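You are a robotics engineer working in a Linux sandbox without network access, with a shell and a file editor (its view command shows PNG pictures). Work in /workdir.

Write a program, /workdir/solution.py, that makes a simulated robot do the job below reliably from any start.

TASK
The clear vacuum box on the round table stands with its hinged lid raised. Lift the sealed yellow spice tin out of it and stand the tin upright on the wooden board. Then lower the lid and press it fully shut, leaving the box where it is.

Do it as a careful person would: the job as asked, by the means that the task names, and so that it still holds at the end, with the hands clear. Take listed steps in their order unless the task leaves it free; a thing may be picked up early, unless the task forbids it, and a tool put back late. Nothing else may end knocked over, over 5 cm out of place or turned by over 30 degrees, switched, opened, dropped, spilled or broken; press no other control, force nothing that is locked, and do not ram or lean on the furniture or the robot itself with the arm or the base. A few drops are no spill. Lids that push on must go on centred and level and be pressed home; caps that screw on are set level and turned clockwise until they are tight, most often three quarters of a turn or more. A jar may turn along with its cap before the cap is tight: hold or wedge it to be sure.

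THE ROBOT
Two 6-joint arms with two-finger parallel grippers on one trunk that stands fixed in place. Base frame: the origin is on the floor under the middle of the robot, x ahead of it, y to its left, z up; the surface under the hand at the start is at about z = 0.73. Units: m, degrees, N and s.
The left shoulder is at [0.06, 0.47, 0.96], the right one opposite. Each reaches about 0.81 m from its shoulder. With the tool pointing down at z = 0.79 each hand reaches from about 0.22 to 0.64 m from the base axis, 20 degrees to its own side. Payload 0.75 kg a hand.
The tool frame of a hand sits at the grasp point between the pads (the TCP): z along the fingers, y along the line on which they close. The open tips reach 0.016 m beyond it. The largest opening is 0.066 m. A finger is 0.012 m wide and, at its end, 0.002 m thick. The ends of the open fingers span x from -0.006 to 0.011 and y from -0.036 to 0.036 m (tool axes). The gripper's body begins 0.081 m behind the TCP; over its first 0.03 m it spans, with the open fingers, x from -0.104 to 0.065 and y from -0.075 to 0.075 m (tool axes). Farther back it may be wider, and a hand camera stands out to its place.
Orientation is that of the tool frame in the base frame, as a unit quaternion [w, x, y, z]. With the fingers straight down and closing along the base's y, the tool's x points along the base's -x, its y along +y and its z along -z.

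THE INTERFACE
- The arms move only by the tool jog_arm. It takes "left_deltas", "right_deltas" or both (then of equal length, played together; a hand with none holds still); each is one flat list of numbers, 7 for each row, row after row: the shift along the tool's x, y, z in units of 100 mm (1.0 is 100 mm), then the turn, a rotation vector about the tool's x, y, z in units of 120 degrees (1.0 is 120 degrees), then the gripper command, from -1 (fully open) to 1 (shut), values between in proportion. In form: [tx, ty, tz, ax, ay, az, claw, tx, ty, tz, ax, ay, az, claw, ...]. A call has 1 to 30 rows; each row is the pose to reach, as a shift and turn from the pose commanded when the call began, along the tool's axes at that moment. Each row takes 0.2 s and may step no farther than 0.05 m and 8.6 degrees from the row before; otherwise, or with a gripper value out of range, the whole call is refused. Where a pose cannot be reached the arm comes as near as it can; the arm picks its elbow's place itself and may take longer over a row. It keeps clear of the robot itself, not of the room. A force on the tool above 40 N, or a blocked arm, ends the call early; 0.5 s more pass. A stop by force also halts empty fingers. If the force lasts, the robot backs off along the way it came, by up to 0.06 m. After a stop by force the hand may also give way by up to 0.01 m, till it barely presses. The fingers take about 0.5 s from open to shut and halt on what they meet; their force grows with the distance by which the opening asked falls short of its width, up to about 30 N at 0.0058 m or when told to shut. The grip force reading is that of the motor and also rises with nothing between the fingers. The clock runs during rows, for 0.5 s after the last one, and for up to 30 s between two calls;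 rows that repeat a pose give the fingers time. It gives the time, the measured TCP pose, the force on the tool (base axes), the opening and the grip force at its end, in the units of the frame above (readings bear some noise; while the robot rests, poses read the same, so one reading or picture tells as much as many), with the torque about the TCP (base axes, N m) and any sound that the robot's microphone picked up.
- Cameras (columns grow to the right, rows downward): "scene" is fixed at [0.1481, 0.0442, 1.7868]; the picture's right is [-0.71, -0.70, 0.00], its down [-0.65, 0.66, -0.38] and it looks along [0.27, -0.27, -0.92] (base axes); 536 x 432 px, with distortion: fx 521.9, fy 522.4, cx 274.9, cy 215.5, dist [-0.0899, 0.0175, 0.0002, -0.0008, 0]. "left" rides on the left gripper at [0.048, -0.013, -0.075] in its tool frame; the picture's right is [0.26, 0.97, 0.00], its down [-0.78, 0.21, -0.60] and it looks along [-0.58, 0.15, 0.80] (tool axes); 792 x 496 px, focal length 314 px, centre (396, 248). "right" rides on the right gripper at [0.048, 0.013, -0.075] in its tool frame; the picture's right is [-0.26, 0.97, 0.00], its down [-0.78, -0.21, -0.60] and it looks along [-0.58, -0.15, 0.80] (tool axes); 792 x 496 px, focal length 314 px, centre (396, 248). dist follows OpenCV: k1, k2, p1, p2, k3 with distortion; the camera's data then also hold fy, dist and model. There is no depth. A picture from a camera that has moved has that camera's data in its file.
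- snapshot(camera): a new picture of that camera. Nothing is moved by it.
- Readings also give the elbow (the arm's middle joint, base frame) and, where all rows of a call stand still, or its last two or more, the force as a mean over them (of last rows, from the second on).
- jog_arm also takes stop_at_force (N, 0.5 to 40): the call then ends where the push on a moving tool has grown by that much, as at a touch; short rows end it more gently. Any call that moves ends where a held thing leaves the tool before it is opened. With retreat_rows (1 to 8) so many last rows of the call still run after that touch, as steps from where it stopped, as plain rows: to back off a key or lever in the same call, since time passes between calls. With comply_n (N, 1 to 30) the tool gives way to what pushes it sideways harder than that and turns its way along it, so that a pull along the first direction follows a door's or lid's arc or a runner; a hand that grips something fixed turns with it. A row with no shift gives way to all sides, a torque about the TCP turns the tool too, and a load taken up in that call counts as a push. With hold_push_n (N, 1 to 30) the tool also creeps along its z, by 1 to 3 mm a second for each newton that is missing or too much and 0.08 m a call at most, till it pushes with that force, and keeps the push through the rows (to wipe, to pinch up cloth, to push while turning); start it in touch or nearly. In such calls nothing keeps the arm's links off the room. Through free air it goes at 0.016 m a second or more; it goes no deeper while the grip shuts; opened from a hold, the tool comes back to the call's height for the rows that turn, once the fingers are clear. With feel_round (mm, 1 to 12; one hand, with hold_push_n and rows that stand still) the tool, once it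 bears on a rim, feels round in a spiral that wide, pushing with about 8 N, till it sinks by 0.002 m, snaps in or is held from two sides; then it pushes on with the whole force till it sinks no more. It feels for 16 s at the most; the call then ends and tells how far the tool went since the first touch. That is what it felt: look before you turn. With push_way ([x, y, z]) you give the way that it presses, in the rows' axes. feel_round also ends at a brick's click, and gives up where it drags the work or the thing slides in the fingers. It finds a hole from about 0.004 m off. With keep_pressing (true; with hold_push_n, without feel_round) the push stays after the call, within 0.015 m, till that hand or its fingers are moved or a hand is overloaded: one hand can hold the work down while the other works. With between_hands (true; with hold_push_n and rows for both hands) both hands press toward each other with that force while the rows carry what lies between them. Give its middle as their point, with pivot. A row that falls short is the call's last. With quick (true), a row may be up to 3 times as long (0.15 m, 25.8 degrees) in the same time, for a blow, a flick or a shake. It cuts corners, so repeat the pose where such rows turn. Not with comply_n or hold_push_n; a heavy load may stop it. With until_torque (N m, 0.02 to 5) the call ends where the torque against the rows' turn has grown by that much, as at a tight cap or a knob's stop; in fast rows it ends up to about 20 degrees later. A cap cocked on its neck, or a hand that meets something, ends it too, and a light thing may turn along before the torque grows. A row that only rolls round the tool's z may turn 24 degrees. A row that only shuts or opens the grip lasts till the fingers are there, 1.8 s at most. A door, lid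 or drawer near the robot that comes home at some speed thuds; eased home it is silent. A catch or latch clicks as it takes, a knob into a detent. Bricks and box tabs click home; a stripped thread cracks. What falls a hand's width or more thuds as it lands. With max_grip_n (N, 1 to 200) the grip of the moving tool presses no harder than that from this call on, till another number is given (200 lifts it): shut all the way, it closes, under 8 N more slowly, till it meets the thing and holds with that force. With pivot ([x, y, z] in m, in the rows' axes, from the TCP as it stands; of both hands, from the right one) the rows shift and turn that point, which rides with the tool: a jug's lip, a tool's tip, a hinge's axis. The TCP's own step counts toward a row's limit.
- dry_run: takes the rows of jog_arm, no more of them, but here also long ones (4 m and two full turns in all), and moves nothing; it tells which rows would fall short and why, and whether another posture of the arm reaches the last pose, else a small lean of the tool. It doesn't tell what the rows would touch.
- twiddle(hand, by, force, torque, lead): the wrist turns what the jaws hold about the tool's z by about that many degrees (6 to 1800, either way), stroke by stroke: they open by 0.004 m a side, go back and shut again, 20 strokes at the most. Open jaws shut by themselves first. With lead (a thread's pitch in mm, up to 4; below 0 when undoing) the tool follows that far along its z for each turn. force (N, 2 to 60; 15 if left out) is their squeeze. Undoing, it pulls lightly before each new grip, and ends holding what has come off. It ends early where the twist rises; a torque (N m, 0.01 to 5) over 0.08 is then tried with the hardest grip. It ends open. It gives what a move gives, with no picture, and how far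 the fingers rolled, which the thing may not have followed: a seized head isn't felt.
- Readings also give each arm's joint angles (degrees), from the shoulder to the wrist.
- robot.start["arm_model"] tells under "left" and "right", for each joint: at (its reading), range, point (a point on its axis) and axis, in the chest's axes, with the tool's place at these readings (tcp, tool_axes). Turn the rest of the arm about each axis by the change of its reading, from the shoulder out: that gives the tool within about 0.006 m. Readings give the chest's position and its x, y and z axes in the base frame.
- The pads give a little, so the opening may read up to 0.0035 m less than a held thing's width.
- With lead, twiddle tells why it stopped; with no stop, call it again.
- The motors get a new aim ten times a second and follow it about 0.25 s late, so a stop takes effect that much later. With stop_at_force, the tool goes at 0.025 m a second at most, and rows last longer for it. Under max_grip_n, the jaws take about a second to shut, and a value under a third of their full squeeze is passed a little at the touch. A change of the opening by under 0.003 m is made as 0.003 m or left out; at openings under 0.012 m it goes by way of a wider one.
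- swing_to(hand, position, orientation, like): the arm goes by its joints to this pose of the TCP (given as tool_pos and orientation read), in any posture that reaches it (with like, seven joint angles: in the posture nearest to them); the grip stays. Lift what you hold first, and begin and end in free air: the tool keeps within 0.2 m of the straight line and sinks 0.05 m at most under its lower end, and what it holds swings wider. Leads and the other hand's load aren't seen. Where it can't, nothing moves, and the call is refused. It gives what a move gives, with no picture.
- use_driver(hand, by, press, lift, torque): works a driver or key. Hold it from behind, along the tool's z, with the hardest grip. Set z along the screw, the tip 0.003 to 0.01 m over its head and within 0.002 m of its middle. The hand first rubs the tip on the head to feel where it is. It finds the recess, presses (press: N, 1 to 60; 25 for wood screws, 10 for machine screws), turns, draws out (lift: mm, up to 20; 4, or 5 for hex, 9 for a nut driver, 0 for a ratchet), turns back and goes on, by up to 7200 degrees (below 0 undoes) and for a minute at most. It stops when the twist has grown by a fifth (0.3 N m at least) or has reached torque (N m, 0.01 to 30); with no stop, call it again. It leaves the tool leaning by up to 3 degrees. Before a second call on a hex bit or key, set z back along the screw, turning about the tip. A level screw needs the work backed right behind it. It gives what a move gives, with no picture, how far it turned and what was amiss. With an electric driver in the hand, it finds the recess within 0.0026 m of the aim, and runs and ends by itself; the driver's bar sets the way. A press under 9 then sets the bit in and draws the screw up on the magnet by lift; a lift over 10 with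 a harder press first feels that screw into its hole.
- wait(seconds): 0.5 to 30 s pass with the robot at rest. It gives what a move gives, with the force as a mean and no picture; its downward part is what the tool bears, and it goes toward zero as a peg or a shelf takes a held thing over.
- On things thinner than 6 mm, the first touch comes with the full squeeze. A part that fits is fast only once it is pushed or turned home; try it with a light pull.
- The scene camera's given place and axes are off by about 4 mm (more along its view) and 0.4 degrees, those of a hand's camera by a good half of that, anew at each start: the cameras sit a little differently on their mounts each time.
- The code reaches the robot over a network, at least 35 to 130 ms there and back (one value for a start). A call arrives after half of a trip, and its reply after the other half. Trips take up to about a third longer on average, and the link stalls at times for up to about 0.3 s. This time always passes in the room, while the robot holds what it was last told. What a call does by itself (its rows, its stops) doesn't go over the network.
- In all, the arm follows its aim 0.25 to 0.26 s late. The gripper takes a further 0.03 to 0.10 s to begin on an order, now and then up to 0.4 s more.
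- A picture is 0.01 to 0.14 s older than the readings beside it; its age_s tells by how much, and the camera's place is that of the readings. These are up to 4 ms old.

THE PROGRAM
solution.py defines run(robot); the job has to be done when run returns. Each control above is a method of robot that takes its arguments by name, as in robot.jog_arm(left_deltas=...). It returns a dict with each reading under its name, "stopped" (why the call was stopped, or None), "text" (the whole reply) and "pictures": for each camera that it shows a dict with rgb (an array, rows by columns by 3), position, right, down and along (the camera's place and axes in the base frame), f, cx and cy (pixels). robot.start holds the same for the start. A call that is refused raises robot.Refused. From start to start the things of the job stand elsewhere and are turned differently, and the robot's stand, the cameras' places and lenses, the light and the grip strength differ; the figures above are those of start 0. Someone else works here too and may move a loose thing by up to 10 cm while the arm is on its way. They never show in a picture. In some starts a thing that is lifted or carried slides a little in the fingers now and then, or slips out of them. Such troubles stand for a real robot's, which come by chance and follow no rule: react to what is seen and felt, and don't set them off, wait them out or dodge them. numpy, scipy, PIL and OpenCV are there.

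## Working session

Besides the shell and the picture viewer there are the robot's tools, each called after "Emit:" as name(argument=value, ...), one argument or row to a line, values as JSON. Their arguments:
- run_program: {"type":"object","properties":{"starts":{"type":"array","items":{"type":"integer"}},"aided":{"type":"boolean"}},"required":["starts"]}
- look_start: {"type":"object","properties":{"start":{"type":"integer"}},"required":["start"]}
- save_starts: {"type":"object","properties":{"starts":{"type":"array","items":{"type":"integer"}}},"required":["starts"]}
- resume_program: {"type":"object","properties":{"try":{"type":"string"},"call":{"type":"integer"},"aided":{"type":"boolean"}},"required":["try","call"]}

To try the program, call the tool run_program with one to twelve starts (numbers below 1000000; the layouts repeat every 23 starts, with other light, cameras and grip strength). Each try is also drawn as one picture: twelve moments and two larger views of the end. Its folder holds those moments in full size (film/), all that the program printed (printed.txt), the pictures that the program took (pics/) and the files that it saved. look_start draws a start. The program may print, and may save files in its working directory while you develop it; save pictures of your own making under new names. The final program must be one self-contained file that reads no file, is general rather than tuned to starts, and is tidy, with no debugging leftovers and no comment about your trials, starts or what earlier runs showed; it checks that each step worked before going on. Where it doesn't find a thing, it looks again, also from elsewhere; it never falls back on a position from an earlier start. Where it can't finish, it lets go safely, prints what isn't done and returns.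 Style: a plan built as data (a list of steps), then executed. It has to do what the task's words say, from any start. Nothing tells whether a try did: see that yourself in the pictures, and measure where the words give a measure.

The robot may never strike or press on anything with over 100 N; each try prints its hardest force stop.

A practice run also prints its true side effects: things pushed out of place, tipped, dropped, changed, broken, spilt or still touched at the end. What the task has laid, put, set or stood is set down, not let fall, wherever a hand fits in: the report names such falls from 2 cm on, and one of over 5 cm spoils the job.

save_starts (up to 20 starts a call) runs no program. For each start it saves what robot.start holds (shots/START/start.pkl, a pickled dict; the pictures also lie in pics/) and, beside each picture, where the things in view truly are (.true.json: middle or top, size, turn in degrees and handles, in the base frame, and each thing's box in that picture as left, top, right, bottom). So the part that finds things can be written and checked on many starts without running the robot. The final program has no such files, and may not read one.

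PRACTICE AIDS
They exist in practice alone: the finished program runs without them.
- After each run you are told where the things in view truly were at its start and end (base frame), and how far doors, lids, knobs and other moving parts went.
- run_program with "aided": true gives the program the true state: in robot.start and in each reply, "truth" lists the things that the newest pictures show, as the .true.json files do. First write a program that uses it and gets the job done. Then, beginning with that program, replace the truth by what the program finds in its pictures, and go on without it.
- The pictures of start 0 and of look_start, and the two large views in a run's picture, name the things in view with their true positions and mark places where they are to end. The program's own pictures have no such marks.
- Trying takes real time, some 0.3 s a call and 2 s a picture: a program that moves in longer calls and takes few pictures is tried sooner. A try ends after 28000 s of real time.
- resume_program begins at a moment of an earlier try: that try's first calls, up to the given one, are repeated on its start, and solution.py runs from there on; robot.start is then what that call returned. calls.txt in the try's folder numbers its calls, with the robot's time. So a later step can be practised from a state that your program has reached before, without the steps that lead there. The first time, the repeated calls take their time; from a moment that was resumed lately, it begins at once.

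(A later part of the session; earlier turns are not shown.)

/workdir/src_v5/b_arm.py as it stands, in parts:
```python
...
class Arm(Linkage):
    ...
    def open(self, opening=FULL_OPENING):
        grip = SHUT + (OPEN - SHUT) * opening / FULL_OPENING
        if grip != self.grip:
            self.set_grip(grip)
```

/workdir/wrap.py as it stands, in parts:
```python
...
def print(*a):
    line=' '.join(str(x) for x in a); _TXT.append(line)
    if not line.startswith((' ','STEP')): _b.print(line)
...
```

Emit:
run_program(
  starts=[1000,1001,1002,1003,1004,1005,1006,1007,1008,1009,1010,1011],
  aided=false,
)

```text
start 1000: the program ran to its end; ended at 258 s after 115 calls; force stops 0; side effects: none; picture: runs/027_start1000/film.png
truly, at the start (base frame, m): spice tin middle [0.47, 0.096, 0.771], turned -135.0 degrees; cheese board middle [0.288, -0.163, 0.736], turned 82.0 degrees; vacuum box lid middle [0.518, 0.049, 0.899], turned to 90.0 degrees (shut 0.0, open 90.0); vacuum box pump middle [0.579, 0.043, 0.887], slid to -0.0 (shut 0.0, open 0.028); vacuum box middle [0.452, 0.078, 0.767], turned -135.0 degrees
truly, at the end (base frame, m): spice tin middle [0.292, -0.158, 0.777], turned -170.0 degrees; cheese board middle [0.288, -0.163, 0.736], turned 82.0 degrees; vacuum box lid middle [0.469, 0.098, 0.814], turned to -0.0 degrees (shut 0.0, open 90.0)
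truly, parts that move: vacuum box lid turns from 0 (shut) to 90 (open) degrees: 90 at the start, -0 to 90 on the way, -0 at the end; vacuum box pump slides from 0 (shut) to 28 (open) mm: -0 at the start, -0 to -0 on the way, -0 at the end; vacuum box air key slides from 0 (shut) to 3 (open) mm: -0 at the start, -0 to -0 on the way, -0 at the end
Planning anew after: hover over the tin: the tin is not as it was planned for
The tin stands on the board and the lid is shut.

start 1001: the program ran to its end; ended at 294 s after 146 calls; force stops 0; side effects: none; picture: runs/027_start1001/film.png
truly, at the start (base frame, m): spice tin middle [0.559, -0.064, 0.771], turned -135.0 degrees; cheese board middle [0.264, -0.209, 0.736], turned 119.0 degrees; vacuum box lid middle [0.607, -0.112, 0.899], turned to 90.0 degrees (shut 0.0, open 90.0); vacuum box middle [0.542, -0.082, 0.767], turned -135.0 degrees
truly, at the end (base frame, m): spice tin middle [0.268, -0.213, 0.777], turned 26.0 degrees; cheese board middle [0.264, -0.209, 0.736], turned 119.0 degrees; vacuum box lid middle [0.559, -0.063, 0.814], turned to -0.0 degrees (shut 0.0, open 90.0)
truly, parts that move: vacuum box lid turns from 0 (shut) to 90 (open) degrees: 90 at the start, -0 to 90 on the way, -0 at the end; vacuum box pump slides from 0 (shut) to 28 (open) mm: -0 at the start, -0 to -0 on the way, -0 at the end; vacuum box air key slides from 0 (shut) to 3 (open) mm: -0 at the start, -0 to -0 on the way, -0 at the end
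Planning anew after: hover over the tin: the tin is not as it was planned for
Planning anew after: look at the tin: the tin is not as it was planned for
Planning anew after: lift the tin: stopped in row 8 (right hand): the held thing left the tool; the commanded pose is now the measured one
The tin stands on the board and the lid is shut.

start 1002: the program ran to its end; ended at 193 s after 81 calls; force stops 0; side effects: none; picture: runs/027_start1002/film.png
truly, at the start (base frame, m): spice tin middle [0.506, 0.131, 0.771], turned -135.0 degrees; cheese board middle [0.295, -0.05, 0.736], turned 116.0 degrees; vacuum box lid middle [0.554, 0.084, 0.899], turned to 90.0 degrees (shut 0.0, open 90.0); vacuum box pump middle [0.615, 0.078, 0.887], slid to -0.0 (shut 0.0, open 0.028); vacuum box middle [0.488, 0.113, 0.767], turned -135.0 degrees
truly, at the end (base frame, m): spice tin middle [0.293, -0.053, 0.777], turned 148.0 degrees; cheese board middle [0.295, -0.05, 0.736], turned 117.0 degrees; vacuum box lid middle [0.505, 0.132, 0.814], turned to -0.0 degrees (shut 0.0, open 90.0)
truly, parts that move: vacuum box lid turns from 0 (shut) to 90 (open) degrees: 90 at the start, -0 to 90 on the way, -0 at the end; vacuum box pump slides from 0 (shut) to 28 (open) mm: -0 at the start, -0 to -0 on the way, -0 at the end; vacuum box air key slides from 0 (shut) to 3 (open) mm: -0 at the start, -0 to -0 on the way, -0 at the end
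Planning anew after: hover over the tin: the tin is not as it was planned for
The tin stands on the board and the lid is shut.

start 1003: the program ran to its end; ended at 192 s after 80 calls; force stops 0; side effects: none; picture: runs/027_start1003/film.png
truly, at the start (base frame, m): spice tin middle [0.53, -0.035, 0.771], turned -135.0 degrees; cheese board middle [0.308, -0.286, 0.736], turned -18.0 degrees; vacuum box lid middle [0.578, -0.083, 0.899], turned to 90.0 degrees (shut 0.0, open 90.0); vacuum box pump middle [0.64, -0.088, 0.887], slid to -0.0 (shut 0.0, open 0.028); vacuum box middle [0.513, -0.053, 0.767], turned -135.0 degrees
truly, at the end (base frame, m): spice tin middle [0.304, -0.289, 0.777], turned 162.0 degrees; cheese board middle [0.308, -0.286, 0.736], turned -18.0 degrees; vacuum box lid middle [0.53, -0.034, 0.814], turned to -0.0 degrees (shut 0.0, open 90.0)
truly, parts that move: vacuum box lid turns from 0 (shut) to 90 (open) degrees: 90 at the start, -0 to 90 on the way, -0 at the end; vacuum box pump slides from 0 (shut) to 28 (open) mm: -0 at the start, -0 to -0 on the way, -0 at the end; vacuum box air key slides from 0 (shut) to 3 (open) mm: -0 at the start, -0 to -0 on the way, -0 at the end
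The tin stands on the board and the lid is shut.

start 1004: the program ran to its end; ended at 233 s after 95 calls; force stops 0; side effects: none; picture: runs/027_start1004/film.png
truly, at the start (base frame, m): spice tin middle [0.554, 0.012, 0.771], turned -135.0 degrees; cheese board middle [0.369, -0.238, 0.736], turned -80.0 degrees; vacuum box lid middle [0.602, -0.035, 0.899], turned to 90.0 degrees (shut 0.0, open 90.0); vacuum box pump middle [0.663, -0.041, 0.887], slid to -0.0 (shut 0.0, open 0.028)
truly, at the end (base frame, m): spice tin middle [0.362, -0.218, 0.777], turned 178.0 degrees; cheese board middle [0.369, -0.238, 0.736], turned -80.0 degrees; vacuum box lid middle [0.553, 0.013, 0.814], turned to -0.0 degrees (shut 0.0, open 90.0)
truly, parts that move: vacuum box lid turns from 0 (shut) to 90 (open) degrees: 90 at the start, -0 to 90 on the way, -0 at the end; vacuum box pump slides from 0 (shut) to 28 (open) mm: -0 at the start, -0 to -0 on the way, -0 at the end; vacuum box air key slides from 0 (shut) to 3 (open) mm: -0 at the start, -0 to -0 on the way, -0 at the end
Planning anew after: hover over the tin: the tin is not as it was planned for
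The tin stands on the board and the lid is shut.

start 1005: the program ran to its end; ended at 189 s after 79 calls; force stops 0; side effects: none; picture: runs/027_start1005/film.png
truly, at the start (base frame, m): spice tin middle [0.42, 0.146, 0.771], turned -135.0 degrees; cheese board middle [0.315, -0.091, 0.736], turned 139.0 degrees; vacuum box lid middle [0.468, 0.098, 0.899], turned to 90.0 degrees (shut 0.0, open 90.0); vacuum box pump middle [0.529, 0.093, 0.887], slid to -0.0 (shut 0.0, open 0.028); vacuum box middle [0.402, 0.128, 0.767], turned -135.0 degrees
truly, at the end (base frame, m): spice tin middle [0.322, -0.089, 0.777], turned -119.0 degrees; cheese board middle [0.315, -0.091, 0.736], turned 139.0 degrees; vacuum box lid middle [0.419, 0.147, 0.814], turned to -0.0 degrees (shut 0.0, open 90.0)
truly, parts that move: vacuum box lid turns from 0 (shut) to 90 (open) degrees: 90 at the start, -0 to 90 on the way, -0 at the end; vacuum box pump slides from 0 (shut) to 28 (open) mm: -0 at the start, -0 to -0 on the way, -0 at the end; vacuum box air key slides from 0 (shut) to 3 (open) mm: -0 at the start, -0 to -0 on the way, -0 at the end
The tin stands on the board and the lid is shut.

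start 1006: the program ran to its end; ended at 175 s after 73 calls; force stops 0; side effects: none; picture: runs/027_start1006/film.png
truly, at the start (base frame, m): spice tin middle [0.556, 0.01, 0.771], turned -135.0 degrees; cheese board middle [0.398, -0.24, 0.736], turned 126.0 degrees; vacuum box lid middle [0.604, -0.037, 0.899], turned to 90.0 degrees (shut 0.0, open 90.0); vacuum box middle [0.538, -0.008, 0.767], turned -135.0 degrees
truly, at the end (base frame, m): spice tin middle [0.396, -0.237, 0.777], turned -162.0 degrees; cheese board middle [0.398, -0.24, 0.736], turned 126.0 degrees; vacuum box lid middle [0.555, 0.011, 0.814], turned to -0.0 degrees (shut 0.0, open 90.0)
truly, parts that move: vacuum box lid turns from 0 (shut) to 90 (open) degrees: 90 at the start, -0 to 90 on the way, -0 at the end; vacuum box pump slides from 0 (shut) to 28 (open) mm: -0 at the start, -0 to -0 on the way, -0 at the end; vacuum box air key slides from 0 (shut) to 3 (open) mm: -0 at the start, -0 to -0 on the way, -0 at the end
The tin stands on the board and the lid is shut.

start 1007: the program ran to its end; ended at 191 s after 79 calls; force stops 0; side effects: none; picture: runs/027_start1007/film.png
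truly, at the start (base frame, m): spice tin middle [0.422, 0.073, 0.771], turned -135.0 degrees; cheese board middle [0.257, -0.221, 0.736], turned -146.0 degrees; vacuum box lid middle [0.47, 0.026, 0.899], turned to 90.0 degrees (shut 0.0, open 90.0); vacuum box pump middle [0.531, 0.02, 0.887], slid to -0.0 (shut 0.0, open 0.028); vacuum box middle [0.404, 0.055, 0.767], turned -135.0 degrees
truly, at the end (base frame, m): spice tin middle [0.255, -0.222, 0.777], turned -32.0 degrees; cheese board middle [0.257, -0.221, 0.736], turned -146.0 degrees; vacuum box lid middle [0.421, 0.074, 0.814], turned to -0.0 degrees (shut 0.0, open 90.0); folded glasses middle [0.422, -0.493, 0.751], turned -105.0 degrees
truly, parts that move: vacuum box lid turns from 0 (shut) to 90 (open) degrees: 90 at the start, -0 to 90 on the way, -0 at the end; vacuum box pump slides from 0 (shut) to 28 (open) mm: -0 at the start, -0 to -0 on the way, -0 at the end; vacuum box air key slides from 0 (shut) to 3 (open) mm: -0 at the start, -0 to -0 on the way, -0 at the end
The tin stands on the board and the lid is shut.

start 1008: the program ran to its end; ended at 320 s after 157 calls; force stops 0; side effects: none; picture: runs/027_start1008/film.png
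truly, at the start (base frame, m): spice tin middle [0.523, 0.043, 0.771], turned -135.0 degrees; cheese board middle [0.312, -0.217, 0.736], turned 125.0 degrees; vacuum box lid middle [0.571, -0.005, 0.899], turned to 90.0 degrees (shut 0.0, open 90.0); vacuum box middle [0.506, 0.025, 0.767], turned -135.0 degrees; vacuum box pump middle [0.633, -0.01, 0.887], slid to -0.0 (shut 0.0, open 0.028)
truly, at the end (base frame, m): spice tin middle [0.309, -0.2, 0.777], turned -144.0 degrees; cheese board middle [0.312, -0.217, 0.736], turned 125.0 degrees; vacuum box lid middle [0.523, 0.044, 0.814], turned to -0.0 degrees (shut 0.0, open 90.0)
truly, parts that move: vacuum box lid turns from 0 (shut) to 90 (open) degrees: 90 at the start, -0 to 90 on the way, -0 at the end; vacuum box pump slides from 0 (shut) to 28 (open) mm: -0 at the start, -0 to -0 on the way, -0 at the end; vacuum box air key slides from 0 (shut) to 3 (open) mm: -0 at the start, -0 to -0 on the way, -0 at the end
Planning anew after: hover over the tin: the tin is not as it was planned for
The tin stands on the board and the lid is shut.

start 1009: the program ran to its end; ended at 163 s after 77 calls; force stops 0; side effects: none; picture: runs/027_start1009/film.png
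truly, at the start (base frame, m): spice tin middle [0.406, 0.3, 0.771], turned -90.0 degrees; cheese board middle [0.388, -0.061, 0.736], turned 175.0 degrees; vacuum box lid middle [0.473, 0.301, 0.899], turned to 90.0 degrees (shut 0.0, open 90.0); vacuum box pump middle [0.521, 0.34, 0.887], slid to -0.0 (shut 0.0, open 0.028); vacuum box middle [0.406, 0.275, 0.767], turned -90.0 degrees
truly, at the end (base frame, m): spice tin middle [0.387, -0.06, 0.777], turned -161.0 degrees; cheese board middle [0.388, -0.061, 0.736], turned 175.0 degrees; vacuum box lid middle [0.404, 0.301, 0.814], turned to -0.0 degrees (shut 0.0, open 90.0); vacuum box pump middle [0.416, 0.34, 0.862], slid to -0.0 (shut 0.0, open 0.028)
truly, parts that move: vacuum box lid turns from 0 (shut) to 90 (open) degrees: 90 at the start, -0 to 90 on the way, -0 at the end; vacuum box pump slides from 0 (shut) to 28 (open) mm: -0 at the start, -0 to -0 on the way, -0 at the end; vacuum box air key slides from 0 (shut) to 3 (open) mm: -0 at the start, -0 to -0 on the way, -0 at the end
Planning anew after: hover over the tin: the tin is not as it was planned for
The tin stands on the board and the lid is shut.

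start 1010: the program ran to its end; ended at 473 s after 190 calls; force stops 0; side effects: none; picture: runs/027_start1010/film.png
truly, at the start (base frame, m): spice tin middle [0.49, -0.066, 0.771], turned -135.0 degrees; cheese board middle [0.37, -0.293, 0.736], turned -82.0 degrees; vacuum box lid middle [0.538, -0.113, 0.899], turned to 90.0 degrees (shut 0.0, open 90.0); vacuum box pump middle [0.599, -0.119, 0.887], slid to -0.0 (shut 0.0, open 0.028); vacuum box middle [0.472, -0.083, 0.767], turned -135.0 degrees
truly, at the end (base frame, m): spice tin middle [0.271, -0.265, 0.777], turned -37.0 degrees; cheese board middle [0.287, -0.252, 0.736], turned -80.0 degrees; vacuum box lid middle [0.489, -0.064, 0.814], turned to -0.0 degrees (shut 0.0, open 90.0)
truly, parts that move: vacuum box lid turns from 0 (shut) to 90 (open) degrees: 90 at the start, -0 to 90 on the way, -0 at the end; vacuum box pump slides from 0 (shut) to 28 (open) mm: -0 at the start, -0 to -0 on the way, -0 at the end; vacuum box air key slides from 0 (shut) to 3 (open) mm: -0 at the start, -0 to -0 on the way, -0 at the end
Planning anew after: lift the tin: stopped in row 10 (right hand): the held thing left the tool; the commanded pose is now the measured one
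Planning anew after: carry the tin: no clear way for the right arm
Planning anew after: look at the tin: the tin is not as it was planned for
Planning anew after: check the board: the board has moved
The tin stands on the board and the lid is shut.

start 1011: the program ran to its end; ended at 154 s after 77 calls; force stops 0; side effects: none; picture: runs/027_start1011/film.png
truly, at the start (base frame, m): spice tin middle [0.574, -0.079, 0.771], turned -135.0 degrees; cheese board middle [0.419, -0.344, 0.736], turned -169.0 degrees; vacuum box lid middle [0.622, -0.126, 0.899], turned to 90.0 degrees (shut 0.0, open 90.0)
truly, at the end (base frame, m): spice tin middle [0.421, -0.348, 0.777], turned -160.0 degrees; cheese board middle [0.419, -0.344, 0.736], turned -169.0 degrees; vacuum box lid middle [0.574, -0.078, 0.814], turned to -0.0 degrees (shut 0.0, open 90.0)
truly, parts that move: vacuum box lid turns from 0 (shut) to 90 (open) degrees: 90 at the start, -0 to 90 on the way, -0 at the end; vacuum box pump slides from 0 (shut) to 28 (open) mm: -0 at the start, -0 to -0 on the way, -0 at the end; vacuum box air key slides from 0 (shut) to 3 (open) mm: -0 at the start, -0 to -0 on the way, -0 at the end
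The tin stands on the board and the lid is shut.
```

View /workdir/runs/027_start1010/film.png

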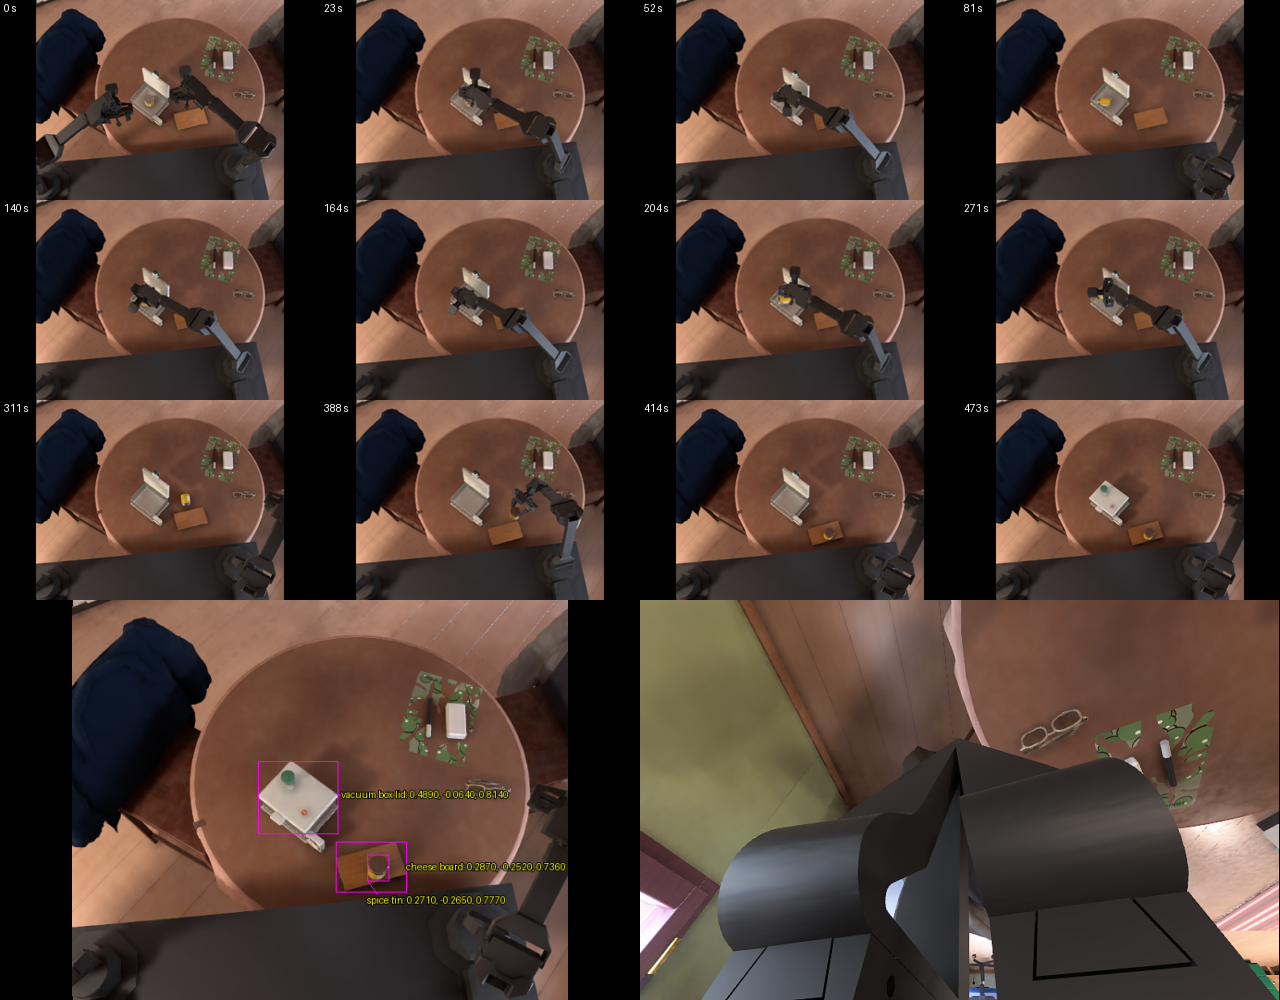

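```bash
cd /workdir && ls runs/027_start1000 runs/027_start1000/film && cat > ends.py <<'E'
import sys,glob
from PIL import Image,ImageDraw
ds=sorted(glob.glob(f'runs/{sys.argv[1]}_start*'))
W,H=420,340; M=Image.new('RGB',(4*W,((len(ds)+3)//4)*H))
for i,d in enumerate(ds):
    im=Image.open(d+'/film.png').convert('RGB').crop((72,600,568,1000)).resize((W,H))
    ImageDraw.Draw(im).text((4,4),d[-9:],fill='white'); M.paste(im,(i%4*W,i//4*H))
M.save('v/ends.png')
E
python3 ends.py 027
```

```text
runs/027_start1000:
calls.txt
film
film.png
pics
printed.txt
solution.py

runs/027_start1000/film:
00_0s.png
01_14s.png
02_40s.png
03_68s.png
04_85s.png
05_103s.png
06_116s.png
07_146s.png
08_170s.png
09_195s.png
10_235s.png
11_258s.png
```

View /workdir/v/ends.png

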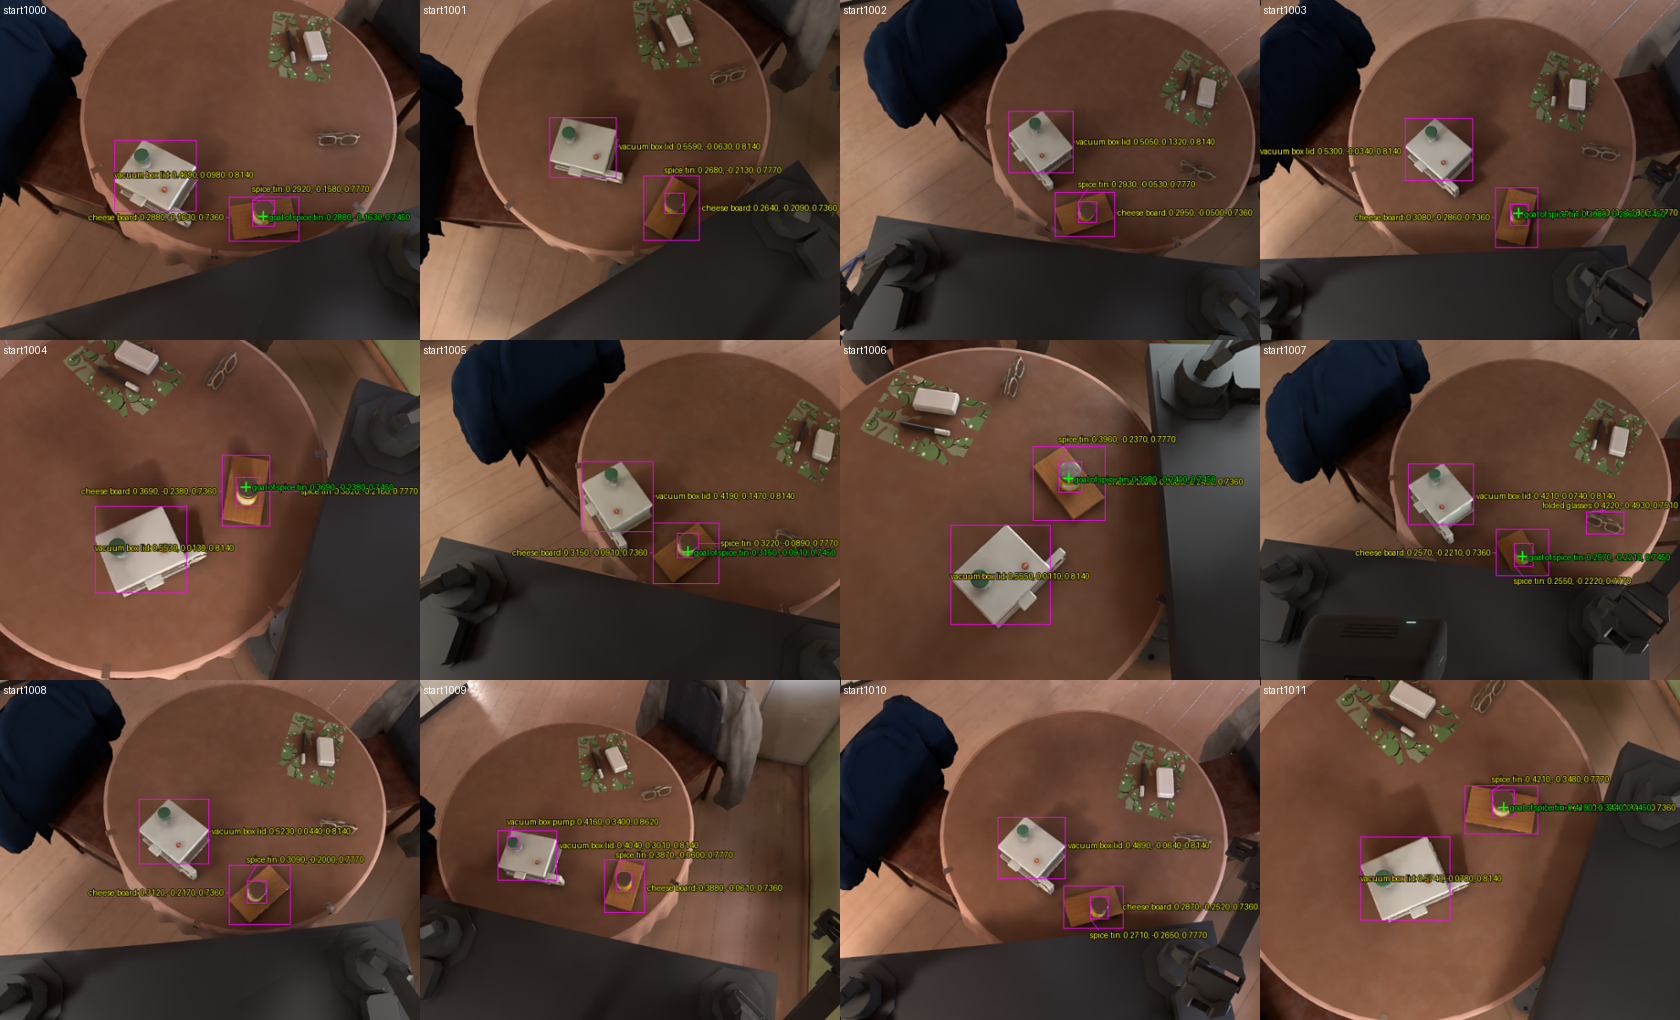

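Emit:
run_program(
  starts=[1012,1013,1014,1015,1016,1017,1018,1019,1020,1021,1022],
  aided=false,
)

```text
start 1012: the program ran to its end; ended at 144 s after 71 calls; force stops 0; side effects: none; picture: runs/028_start1012/film.png
truly, at the start (base frame, m): spice tin middle [0.573, -0.078, 0.771], turned -135.0 degrees; cheese board middle [0.366, -0.378, 0.736], turned -172.0 degrees; vacuum box lid middle [0.621, -0.125, 0.899], turned to 90.0 degrees (shut 0.0, open 90.0); vacuum box pump middle [0.682, -0.131, 0.887], slid to -0.0 (shut 0.0, open 0.028); vacuum box middle [0.555, -0.095, 0.767], turned -135.0 degrees
truly, at the end (base frame, m): spice tin middle [0.376, -0.378, 0.777], turned -178.0 degrees; cheese board middle [0.366, -0.378, 0.736], turned -172.0 degrees; vacuum box lid middle [0.572, -0.076, 0.814], turned to -0.0 degrees (shut 0.0, open 90.0)
truly, parts that move: vacuum box lid turns from 0 (shut) to 90 (open) degrees: 90 at the start, -0 to 90 on the way, -0 at the end; vacuum box pump slides from 0 (shut) to 28 (open) mm: -0 at the start, -0 to -0 on the way, -0 at the end; vacuum box air key slides from 0 (shut) to 3 (open) mm: -0 at the start, -0 to -0 on the way, -0 at the end
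The tin stands on the board and the lid is shut.

start 1013: the program ran to its end; ended at 174 s after 75 calls; force stops 0; side effects: none; picture: runs/028_start1013/film.png
truly, at the start (base frame, m): spice tin middle [0.443, 0.052, 0.771], turned -135.0 degrees; cheese board middle [0.342, -0.235, 0.736], turned -66.0 degrees; vacuum box lid middle [0.491, 0.005, 0.899], turned to 90.0 degrees (shut 0.0, open 90.0); vacuum box pump middle [0.552, 0.0, 0.887], slid to -0.0 (shut 0.0, open 0.028); vacuum box middle [0.425, 0.035, 0.767], turned -135.0 degrees
truly, at the end (base frame, m): spice tin middle [0.345, -0.23, 0.777], turned 179.0 degrees; cheese board middle [0.342, -0.235, 0.736], turned -66.0 degrees; vacuum box lid middle [0.442, 0.054, 0.814], turned to -0.0 degrees (shut 0.0, open 90.0)
truly, parts that move: vacuum box lid turns from 0 (shut) to 90 (open) degrees: 90 at the start, -0 to 90 on the way, -0 at the end; vacuum box pump slides from 0 (shut) to 28 (open) mm: -0 at the start, -0 to -0 on the way, -0 at the end; vacuum box air key slides from 0 (shut) to 3 (open) mm: -0 at the start, -0 to -0 on the way, -0 at the end
The tin stands on the board and the lid is shut.

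start 1014: the program ran to its end; ended at 191 s after 78 calls; force stops 0; side effects: none; picture: runs/028_start1014/film.png
truly, at the start (base frame, m): spice tin middle [0.439, 0.056, 0.771], turned -135.0 degrees; cheese board middle [0.284, -0.224, 0.736], turned 19.0 degrees; vacuum box lid middle [0.487, 0.009, 0.899], turned to 90.0 degrees (shut 0.0, open 90.0); vacuum box pump middle [0.548, 0.003, 0.887], slid to -0.0 (shut 0.0, open 0.028); vacuum box middle [0.421, 0.038, 0.767], turned -135.0 degrees
truly, at the end (base frame, m): spice tin middle [0.278, -0.232, 0.777], turned -41.0 degrees; cheese board middle [0.284, -0.224, 0.736], turned 19.0 degrees; vacuum box lid middle [0.438, 0.057, 0.814], turned to -0.0 degrees (shut 0.0, open 90.0)
truly, parts that move: vacuum box lid turns from 0 (shut) to 90 (open) degrees: 90 at the start, -0 to 90 on the way, -0 at the end; vacuum box pump slides from 0 (shut) to 28 (open) mm: -0 at the start, -0 to -0 on the way, -0 at the end; vacuum box air key slides from 0 (shut) to 3 (open) mm: -0 at the start, -0 to -0 on the way, -0 at the end
The tin stands on the board and the lid is shut.

start 1015: the program ran to its end; ended at 165 s after 79 calls; force stops 0; side effects: none; picture: runs/028_start1015/film.png
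truly, at the start (base frame, m): spice tin middle [0.544, 0.021, 0.771], turned -135.0 degrees; cheese board middle [0.262, -0.121, 0.736], turned 145.0 degrees; vacuum box lid middle [0.593, -0.026, 0.899], turned to 90.0 degrees (shut 0.0, open 90.0); vacuum box pump middle [0.654, -0.031, 0.887], slid to -0.0 (shut 0.0, open 0.028); vacuum box middle [0.527, 0.004, 0.767], turned -135.0 degrees
truly, at the end (base frame, m): spice tin middle [0.275, -0.126, 0.777], turned 175.0 degrees; cheese board middle [0.262, -0.121, 0.736], turned 145.0 degrees; vacuum box lid middle [0.544, 0.023, 0.814], turned to -0.0 degrees (shut 0.0, open 90.0)
truly, parts that move: vacuum box lid turns from 0 (shut) to 90 (open) degrees: 90 at the start, -0 to 90 on the way, -0 at the end; vacuum box pump slides from 0 (shut) to 28 (open) mm: -0 at the start, -0 to -0 on the way, -0 at the end; vacuum box air key slides from 0 (shut) to 3 (open) mm: -0 at the start, -0 to -0 on the way, -0 at the end
The tin stands on the board and the lid is shut.

start 1016: the program ran to its end; ended at 146 s after 71 calls; force stops 0; side effects: none; picture: runs/028_start1016/film.png
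truly, at the start (base frame, m): spice tin middle [0.53, -0.035, 0.771], turned -135.0 degrees; cheese board middle [0.357, -0.342, 0.736], turned -32.0 degrees; vacuum box lid middle [0.578, -0.083, 0.899], turned to 90.0 degrees (shut 0.0, open 90.0); vacuum box pump middle [0.64, -0.088, 0.887], slid to -0.0 (shut 0.0, open 0.028); vacuum box middle [0.513, -0.053, 0.767], turned -135.0 degrees
truly, at the end (base frame, m): spice tin middle [0.359, -0.342, 0.777], turned -178.0 degrees; cheese board middle [0.357, -0.342, 0.736], turned -32.0 degrees; vacuum box lid middle [0.53, -0.034, 0.814], turned to -0.0 degrees (shut 0.0, open 90.0)
truly, parts that move: vacuum box lid turns from 0 (shut) to 90 (open) degrees: 90 at the start, -0 to 90 on the way, -0 at the end; vacuum box pump slides from 0 (shut) to 28 (open) mm: -0 at the start, -0 to -0 on the way, -0 at the end; vacuum box air key slides from 0 (shut) to 3 (open) mm: -0 at the start, -0 to -0 on the way, -0 at the end
The tin stands on the board and the lid is shut.

start 1017: the program ran to its end; ended at 177 s after 79 calls; force stops 0; side effects: none; picture: runs/028_start1017/film.png
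truly, at the start (base frame, m): spice tin middle [0.511, 0.055, 0.771], turned -135.0 degrees; cheese board middle [0.296, -0.203, 0.736], turned -154.0 degrees; vacuum box lid middle [0.559, 0.007, 0.899], turned to 90.0 degrees (shut 0.0, open 90.0); vacuum box pump middle [0.621, 0.002, 0.887], slid to -0.0 (shut 0.0, open 0.028); vacuum box middle [0.494, 0.037, 0.767], turned -135.0 degrees
truly, at the end (base frame, m): spice tin middle [0.302, -0.2, 0.777], turned -162.0 degrees; cheese board middle [0.296, -0.203, 0.736], turned -154.0 degrees; vacuum box lid middle [0.511, 0.055, 0.814], turned to -0.0 degrees (shut 0.0, open 90.0)
truly, parts that move: vacuum box lid turns from 0 (shut) to 90 (open) degrees: 90 at the start, -0 to 90 on the way, -0 at the end; vacuum box pump slides from 0 (shut) to 28 (open) mm: -0 at the start, -0 to -0 on the way, -0 at the end; vacuum box air key slides from 0 (shut) to 3 (open) mm: -0 at the start, -0 to -0 on the way, -0 at the end
The tin stands on the board and the lid is shut.

start 1018: the program ran to its end; ended at 181 s after 74 calls; force stops 0; side effects: none; picture: runs/028_start1018/film.png
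truly, at the start (base frame, m): spice tin middle [0.457, 0.038, 0.771], turned -135.0 degrees; cheese board middle [0.388, -0.216, 0.736], turned 124.0 degrees; vacuum box lid middle [0.505, -0.009, 0.899], turned to 90.0 degrees (shut 0.0, open 90.0); vacuum box pump middle [0.566, -0.015, 0.887], slid to -0.0 (shut 0.0, open 0.028); vacuum box middle [0.439, 0.021, 0.767], turned -135.0 degrees
truly, at the end (base frame, m): spice tin middle [0.392, -0.209, 0.777], turned -152.0 degrees; cheese board middle [0.388, -0.216, 0.736], turned 124.0 degrees; vacuum box lid middle [0.456, 0.04, 0.814], turned to -0.0 degrees (shut 0.0, open 90.0)
truly, parts that move: vacuum box lid turns from 0 (shut) to 90 (open) degrees: 90 at the start, -0 to 90 on the way, -0 at the end; vacuum box pump slides from 0 (shut) to 28 (open) mm: -0 at the start, -0 to -0 on the way, -0 at the end; vacuum box air key slides from 0 (shut) to 3 (open) mm: -0 at the start, -0 to -0 on the way, -0 at the end
The tin stands on the board and the lid is shut.

start 1019: the program ran to its end; ended at 310 s after 132 calls; force stops 0; side effects: none; picture: runs/028_start1019/film.png
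truly, at the start (base frame, m): spice tin middle [0.45, -0.016, 0.771], turned -135.0 degrees; cheese board middle [0.319, -0.272, 0.736], turned 157.0 degrees; vacuum box lid middle [0.499, -0.064, 0.899], turned to 90.0 degrees (shut 0.0, open 90.0); vacuum box pump middle [0.56, -0.069, 0.887], slid to -0.0 (shut 0.0, open 0.028); vacuum box middle [0.433, -0.034, 0.767], turned -135.0 degrees
truly, at the end (base frame, m): spice tin middle [0.318, -0.266, 0.777], turned 179.0 degrees; cheese board middle [0.319, -0.272, 0.736], turned 157.0 degrees; vacuum box lid middle [0.45, -0.015, 0.814], turned to -0.0 degrees (shut 0.0, open 90.0)
truly, parts that move: vacuum box lid turns from 0 (shut) to 90 (open) degrees: 90 at the start, -0 to 90 on the way, -0 at the end; vacuum box pump slides from 0 (shut) to 28 (open) mm: -0 at the start, -0 to -0 on the way, -0 at the end; vacuum box air key slides from 0 (shut) to 3 (open) mm: -0 at the start, -0 to -0 on the way, -0 at the end
Planning anew after: hover over the tin: the tin is not as it was planned for
The tin stands on the board and the lid is shut.

start 1020: the program ran to its end; ended at 149 s after 73 calls; force stops 0; side effects: none; picture: runs/028_start1020/film.png
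truly, at the start (base frame, m): spice tin middle [0.436, 0.3, 0.771], turned -90.0 degrees; cheese board middle [0.378, -0.045, 0.736], turned -162.0 degrees; vacuum box lid middle [0.503, 0.301, 0.899], turned to 90.0 degrees (shut 0.0, open 90.0); vacuum box middle [0.436, 0.275, 0.767], turned -90.0 degrees
truly, at the end (base frame, m): spice tin middle [0.371, -0.038, 0.777], turned -118.0 degrees; cheese board middle [0.378, -0.045, 0.736], turned -162.0 degrees; vacuum box lid middle [0.435, 0.301, 0.814], turned to -0.0 degrees (shut 0.0, open 90.0); vacuum box pump middle [0.446, 0.34, 0.862], slid to -0.0 (shut 0.0, open 0.028)
truly, parts that move: vacuum box lid turns from 0 (shut) to 90 (open) degrees: 90 at the start, -0 to 90 on the way, -0 at the end; vacuum box pump slides from 0 (shut) to 28 (open) mm: -0 at the start, -0 to -0 on the way, -0 at the end; vacuum box air key slides from 0 (shut) to 3 (open) mm: -0 at the start, -0 to -0 on the way, -0 at the end
The tin stands on the board and the lid is shut.

start 1021: the program ran to its end; ended at 246 s after 109 calls; force stops 0; side effects: none; picture: runs/028_start1021/film.png
truly, at the start (base frame, m): spice tin middle [0.467, 0.098, 0.771], turned -135.0 degrees; cheese board middle [0.298, -0.173, 0.736], turned -151.0 degrees; vacuum box lid middle [0.515, 0.051, 0.899], turned to 90.0 degrees (shut 0.0, open 90.0); vacuum box pump middle [0.577, 0.045, 0.887], slid to -0.0 (shut 0.0, open 0.028); vacuum box middle [0.45, 0.081, 0.767], turned -135.0 degrees
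truly, at the end (base frame, m): spice tin middle [0.296, -0.18, 0.777], turned -144.0 degrees; cheese board middle [0.298, -0.173, 0.736], turned -151.0 degrees; vacuum box lid middle [0.467, 0.1, 0.814], turned to -0.0 degrees (shut 0.0, open 90.0)
truly, parts that move: vacuum box lid turns from 0 (shut) to 90 (open) degrees: 90 at the start, -0 to 90 on the way, -0 at the end; vacuum box pump slides from 0 (shut) to 28 (open) mm: -0 at the start, -0 to -0 on the way, -0 at the end; vacuum box air key slides from 0 (shut) to 3 (open) mm: -0 at the start, -0 to -0 on the way, -0 at the end
Planning anew after: hover over the tin: the tin is not as it was planned for
Planning anew after: lift the tin: stopped in row 11 (left hand): the held thing left the tool; the commanded pose is now the measured one
The tin stands on the board and the lid is shut.

start 1022: the program ran to its end; ended at 170 s after 74 calls; force stops 0; side effects: none; picture: runs/028_start1022/film.png
truly, at the start (base frame, m): spice tin middle [0.569, -0.003, 0.771], turned -135.0 degrees; cheese board middle [0.312, -0.165, 0.736], turned -56.0 degrees; vacuum box lid middle [0.617, -0.05, 0.899], turned to 90.0 degrees (shut 0.0, open 90.0); vacuum box pump middle [0.678, -0.056, 0.887], slid to -0.0 (shut 0.0, open 0.028)
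truly, at the end (base frame, m): spice tin middle [0.308, -0.169, 0.777], turned -150.0 degrees; cheese board middle [0.312, -0.165, 0.736], turned -56.0 degrees; vacuum box lid middle [0.568, -0.001, 0.814], turned to -0.0 degrees (shut 0.0, open 90.0)
truly, parts that move: vacuum box lid turns from 0 (shut) to 90 (open) degrees: 90 at the start, -0 to 90 on the way, -0 at the end; vacuum box pump slides from 0 (shut) to 28 (open) mm: -0 at the start, -0 to -0 on the way, -0 at the end; vacuum box air key slides from 0 (shut) to 3 (open) mm: -0 at the start, -0 to -0 on the way, -0 at the end
The tin stands on the board and the lid is shut.
```

```bash
cd /workdir && python3 ends.py 028 && cmp solution.py runs/028_start1022/solution.py && cmp solution.py runs/027_start1000/solution.py && echo "same file in both batches"; echo slips; grep -l 'left the tool\|not in the fingers' runs/02[78]_*/printed.txt; echo clicks; grep -L 'lid is shut\.' runs/02[78]_*/printed.txt | wc -l
python3 - <<'E'
import numpy as np
# start, tin xy, board xy, board turn (from the run reports)
R=[(1000,.292,-.158,.288,-.163,82),(1001,.268,-.213,.264,-.209,119),(1002,.293,-.053,.295,-.05,117),(1003,.304,-.289,.308,-.286,-18),(1004,.362,-.218,.369,-.238,-80),(1005,.322,-.089,.315,-.091,139),(1006,.396,-.237,.398,-.24,126),(1007,.255,-.222,.257,-.221,-146),(1008,.309,-.2,.312,-.217,125),(1009,.387,-.06,.388,-.061,175),(1010,.271,-.265,.287,-.252,-80),(1011,.421,-.348,.419,-.344,-169),
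(1012,.376,-.378,.366,-.378,-172),(1013,.345,-.23,.342,-.235,-66),(1014,.278,-.232,.284,-.224,19),(1015,.275,-.126,.262,-.121,145),(1016,.359,-.342,.357,-.342,-32),(1017,.302,-.2,.296,-.203,-154),(1018,.392,-.209,.388,-.216,124),(1019,.318,-.266,.319,-.272,157),(1020,.371,-.038,.378,-.045,-162),(1021,.296,-.18,.298,-.173,-151),(1022,.308,-.169,.312,-.165,-56)]
m=[]
for s,x,y,bx,by,a in R:
    c,n=np.cos(np.radians(a)),np.sin(np.radians(a)); u=(x-bx)*c+(y-by)*n; v=-(x-bx)*n+(y-by)*c
    m.append((round(1000*(min(.09-abs(u),.05-abs(v))-.026)),s))
print('mm from tin rim to board edge',sorted(m))
E
```

```text
same file in both batches
slips
runs/027_start1001/printed.txt
runs/027_start1010/printed.txt
runs/028_start1021/printed.txt
clicks
0
mm from tin rim to board edge [(6, 1010), (15, 1020), (17, 1008), (17, 1018), (18, 1005), (18, 1014), (18, 1022), (19, 1013), (19, 1019), (19, 1021), (20, 1003), (20, 1011), (21, 1000), (21, 1002), (21, 1004), (21, 1015), (22, 1001), (23, 1009), (23, 1012), (23, 1016), (24, 1006), (24, 1007), (24, 1017)]
```

View /workdir/v/ends.png

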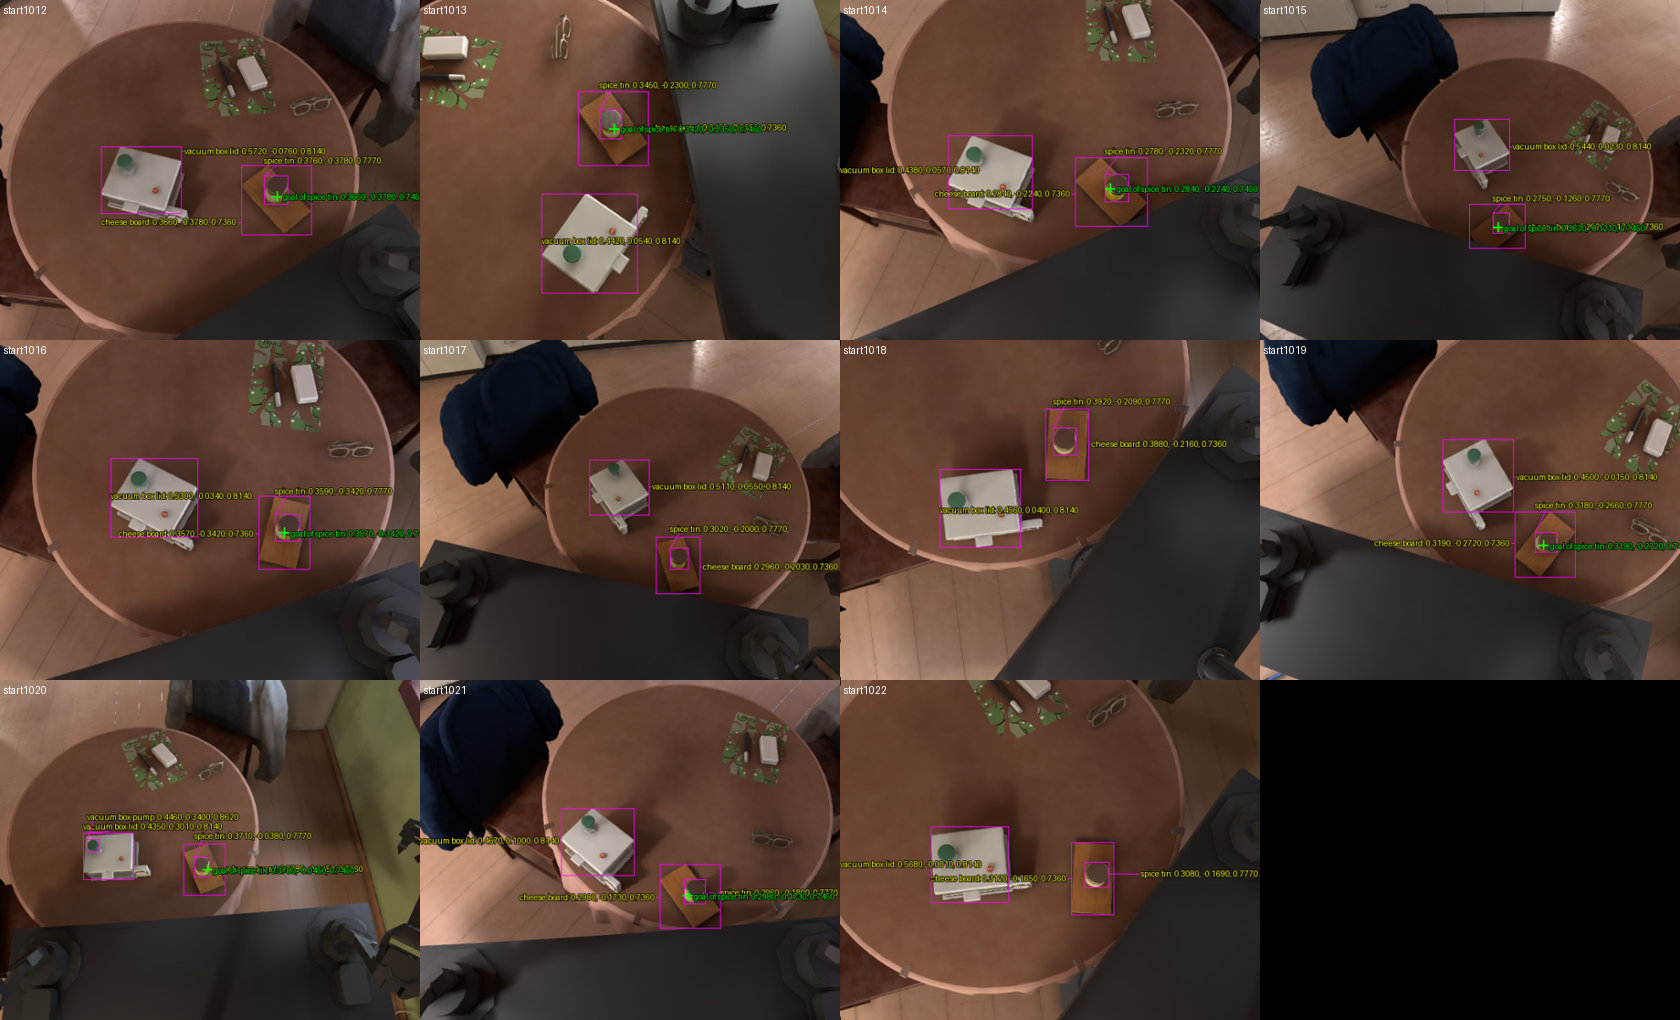

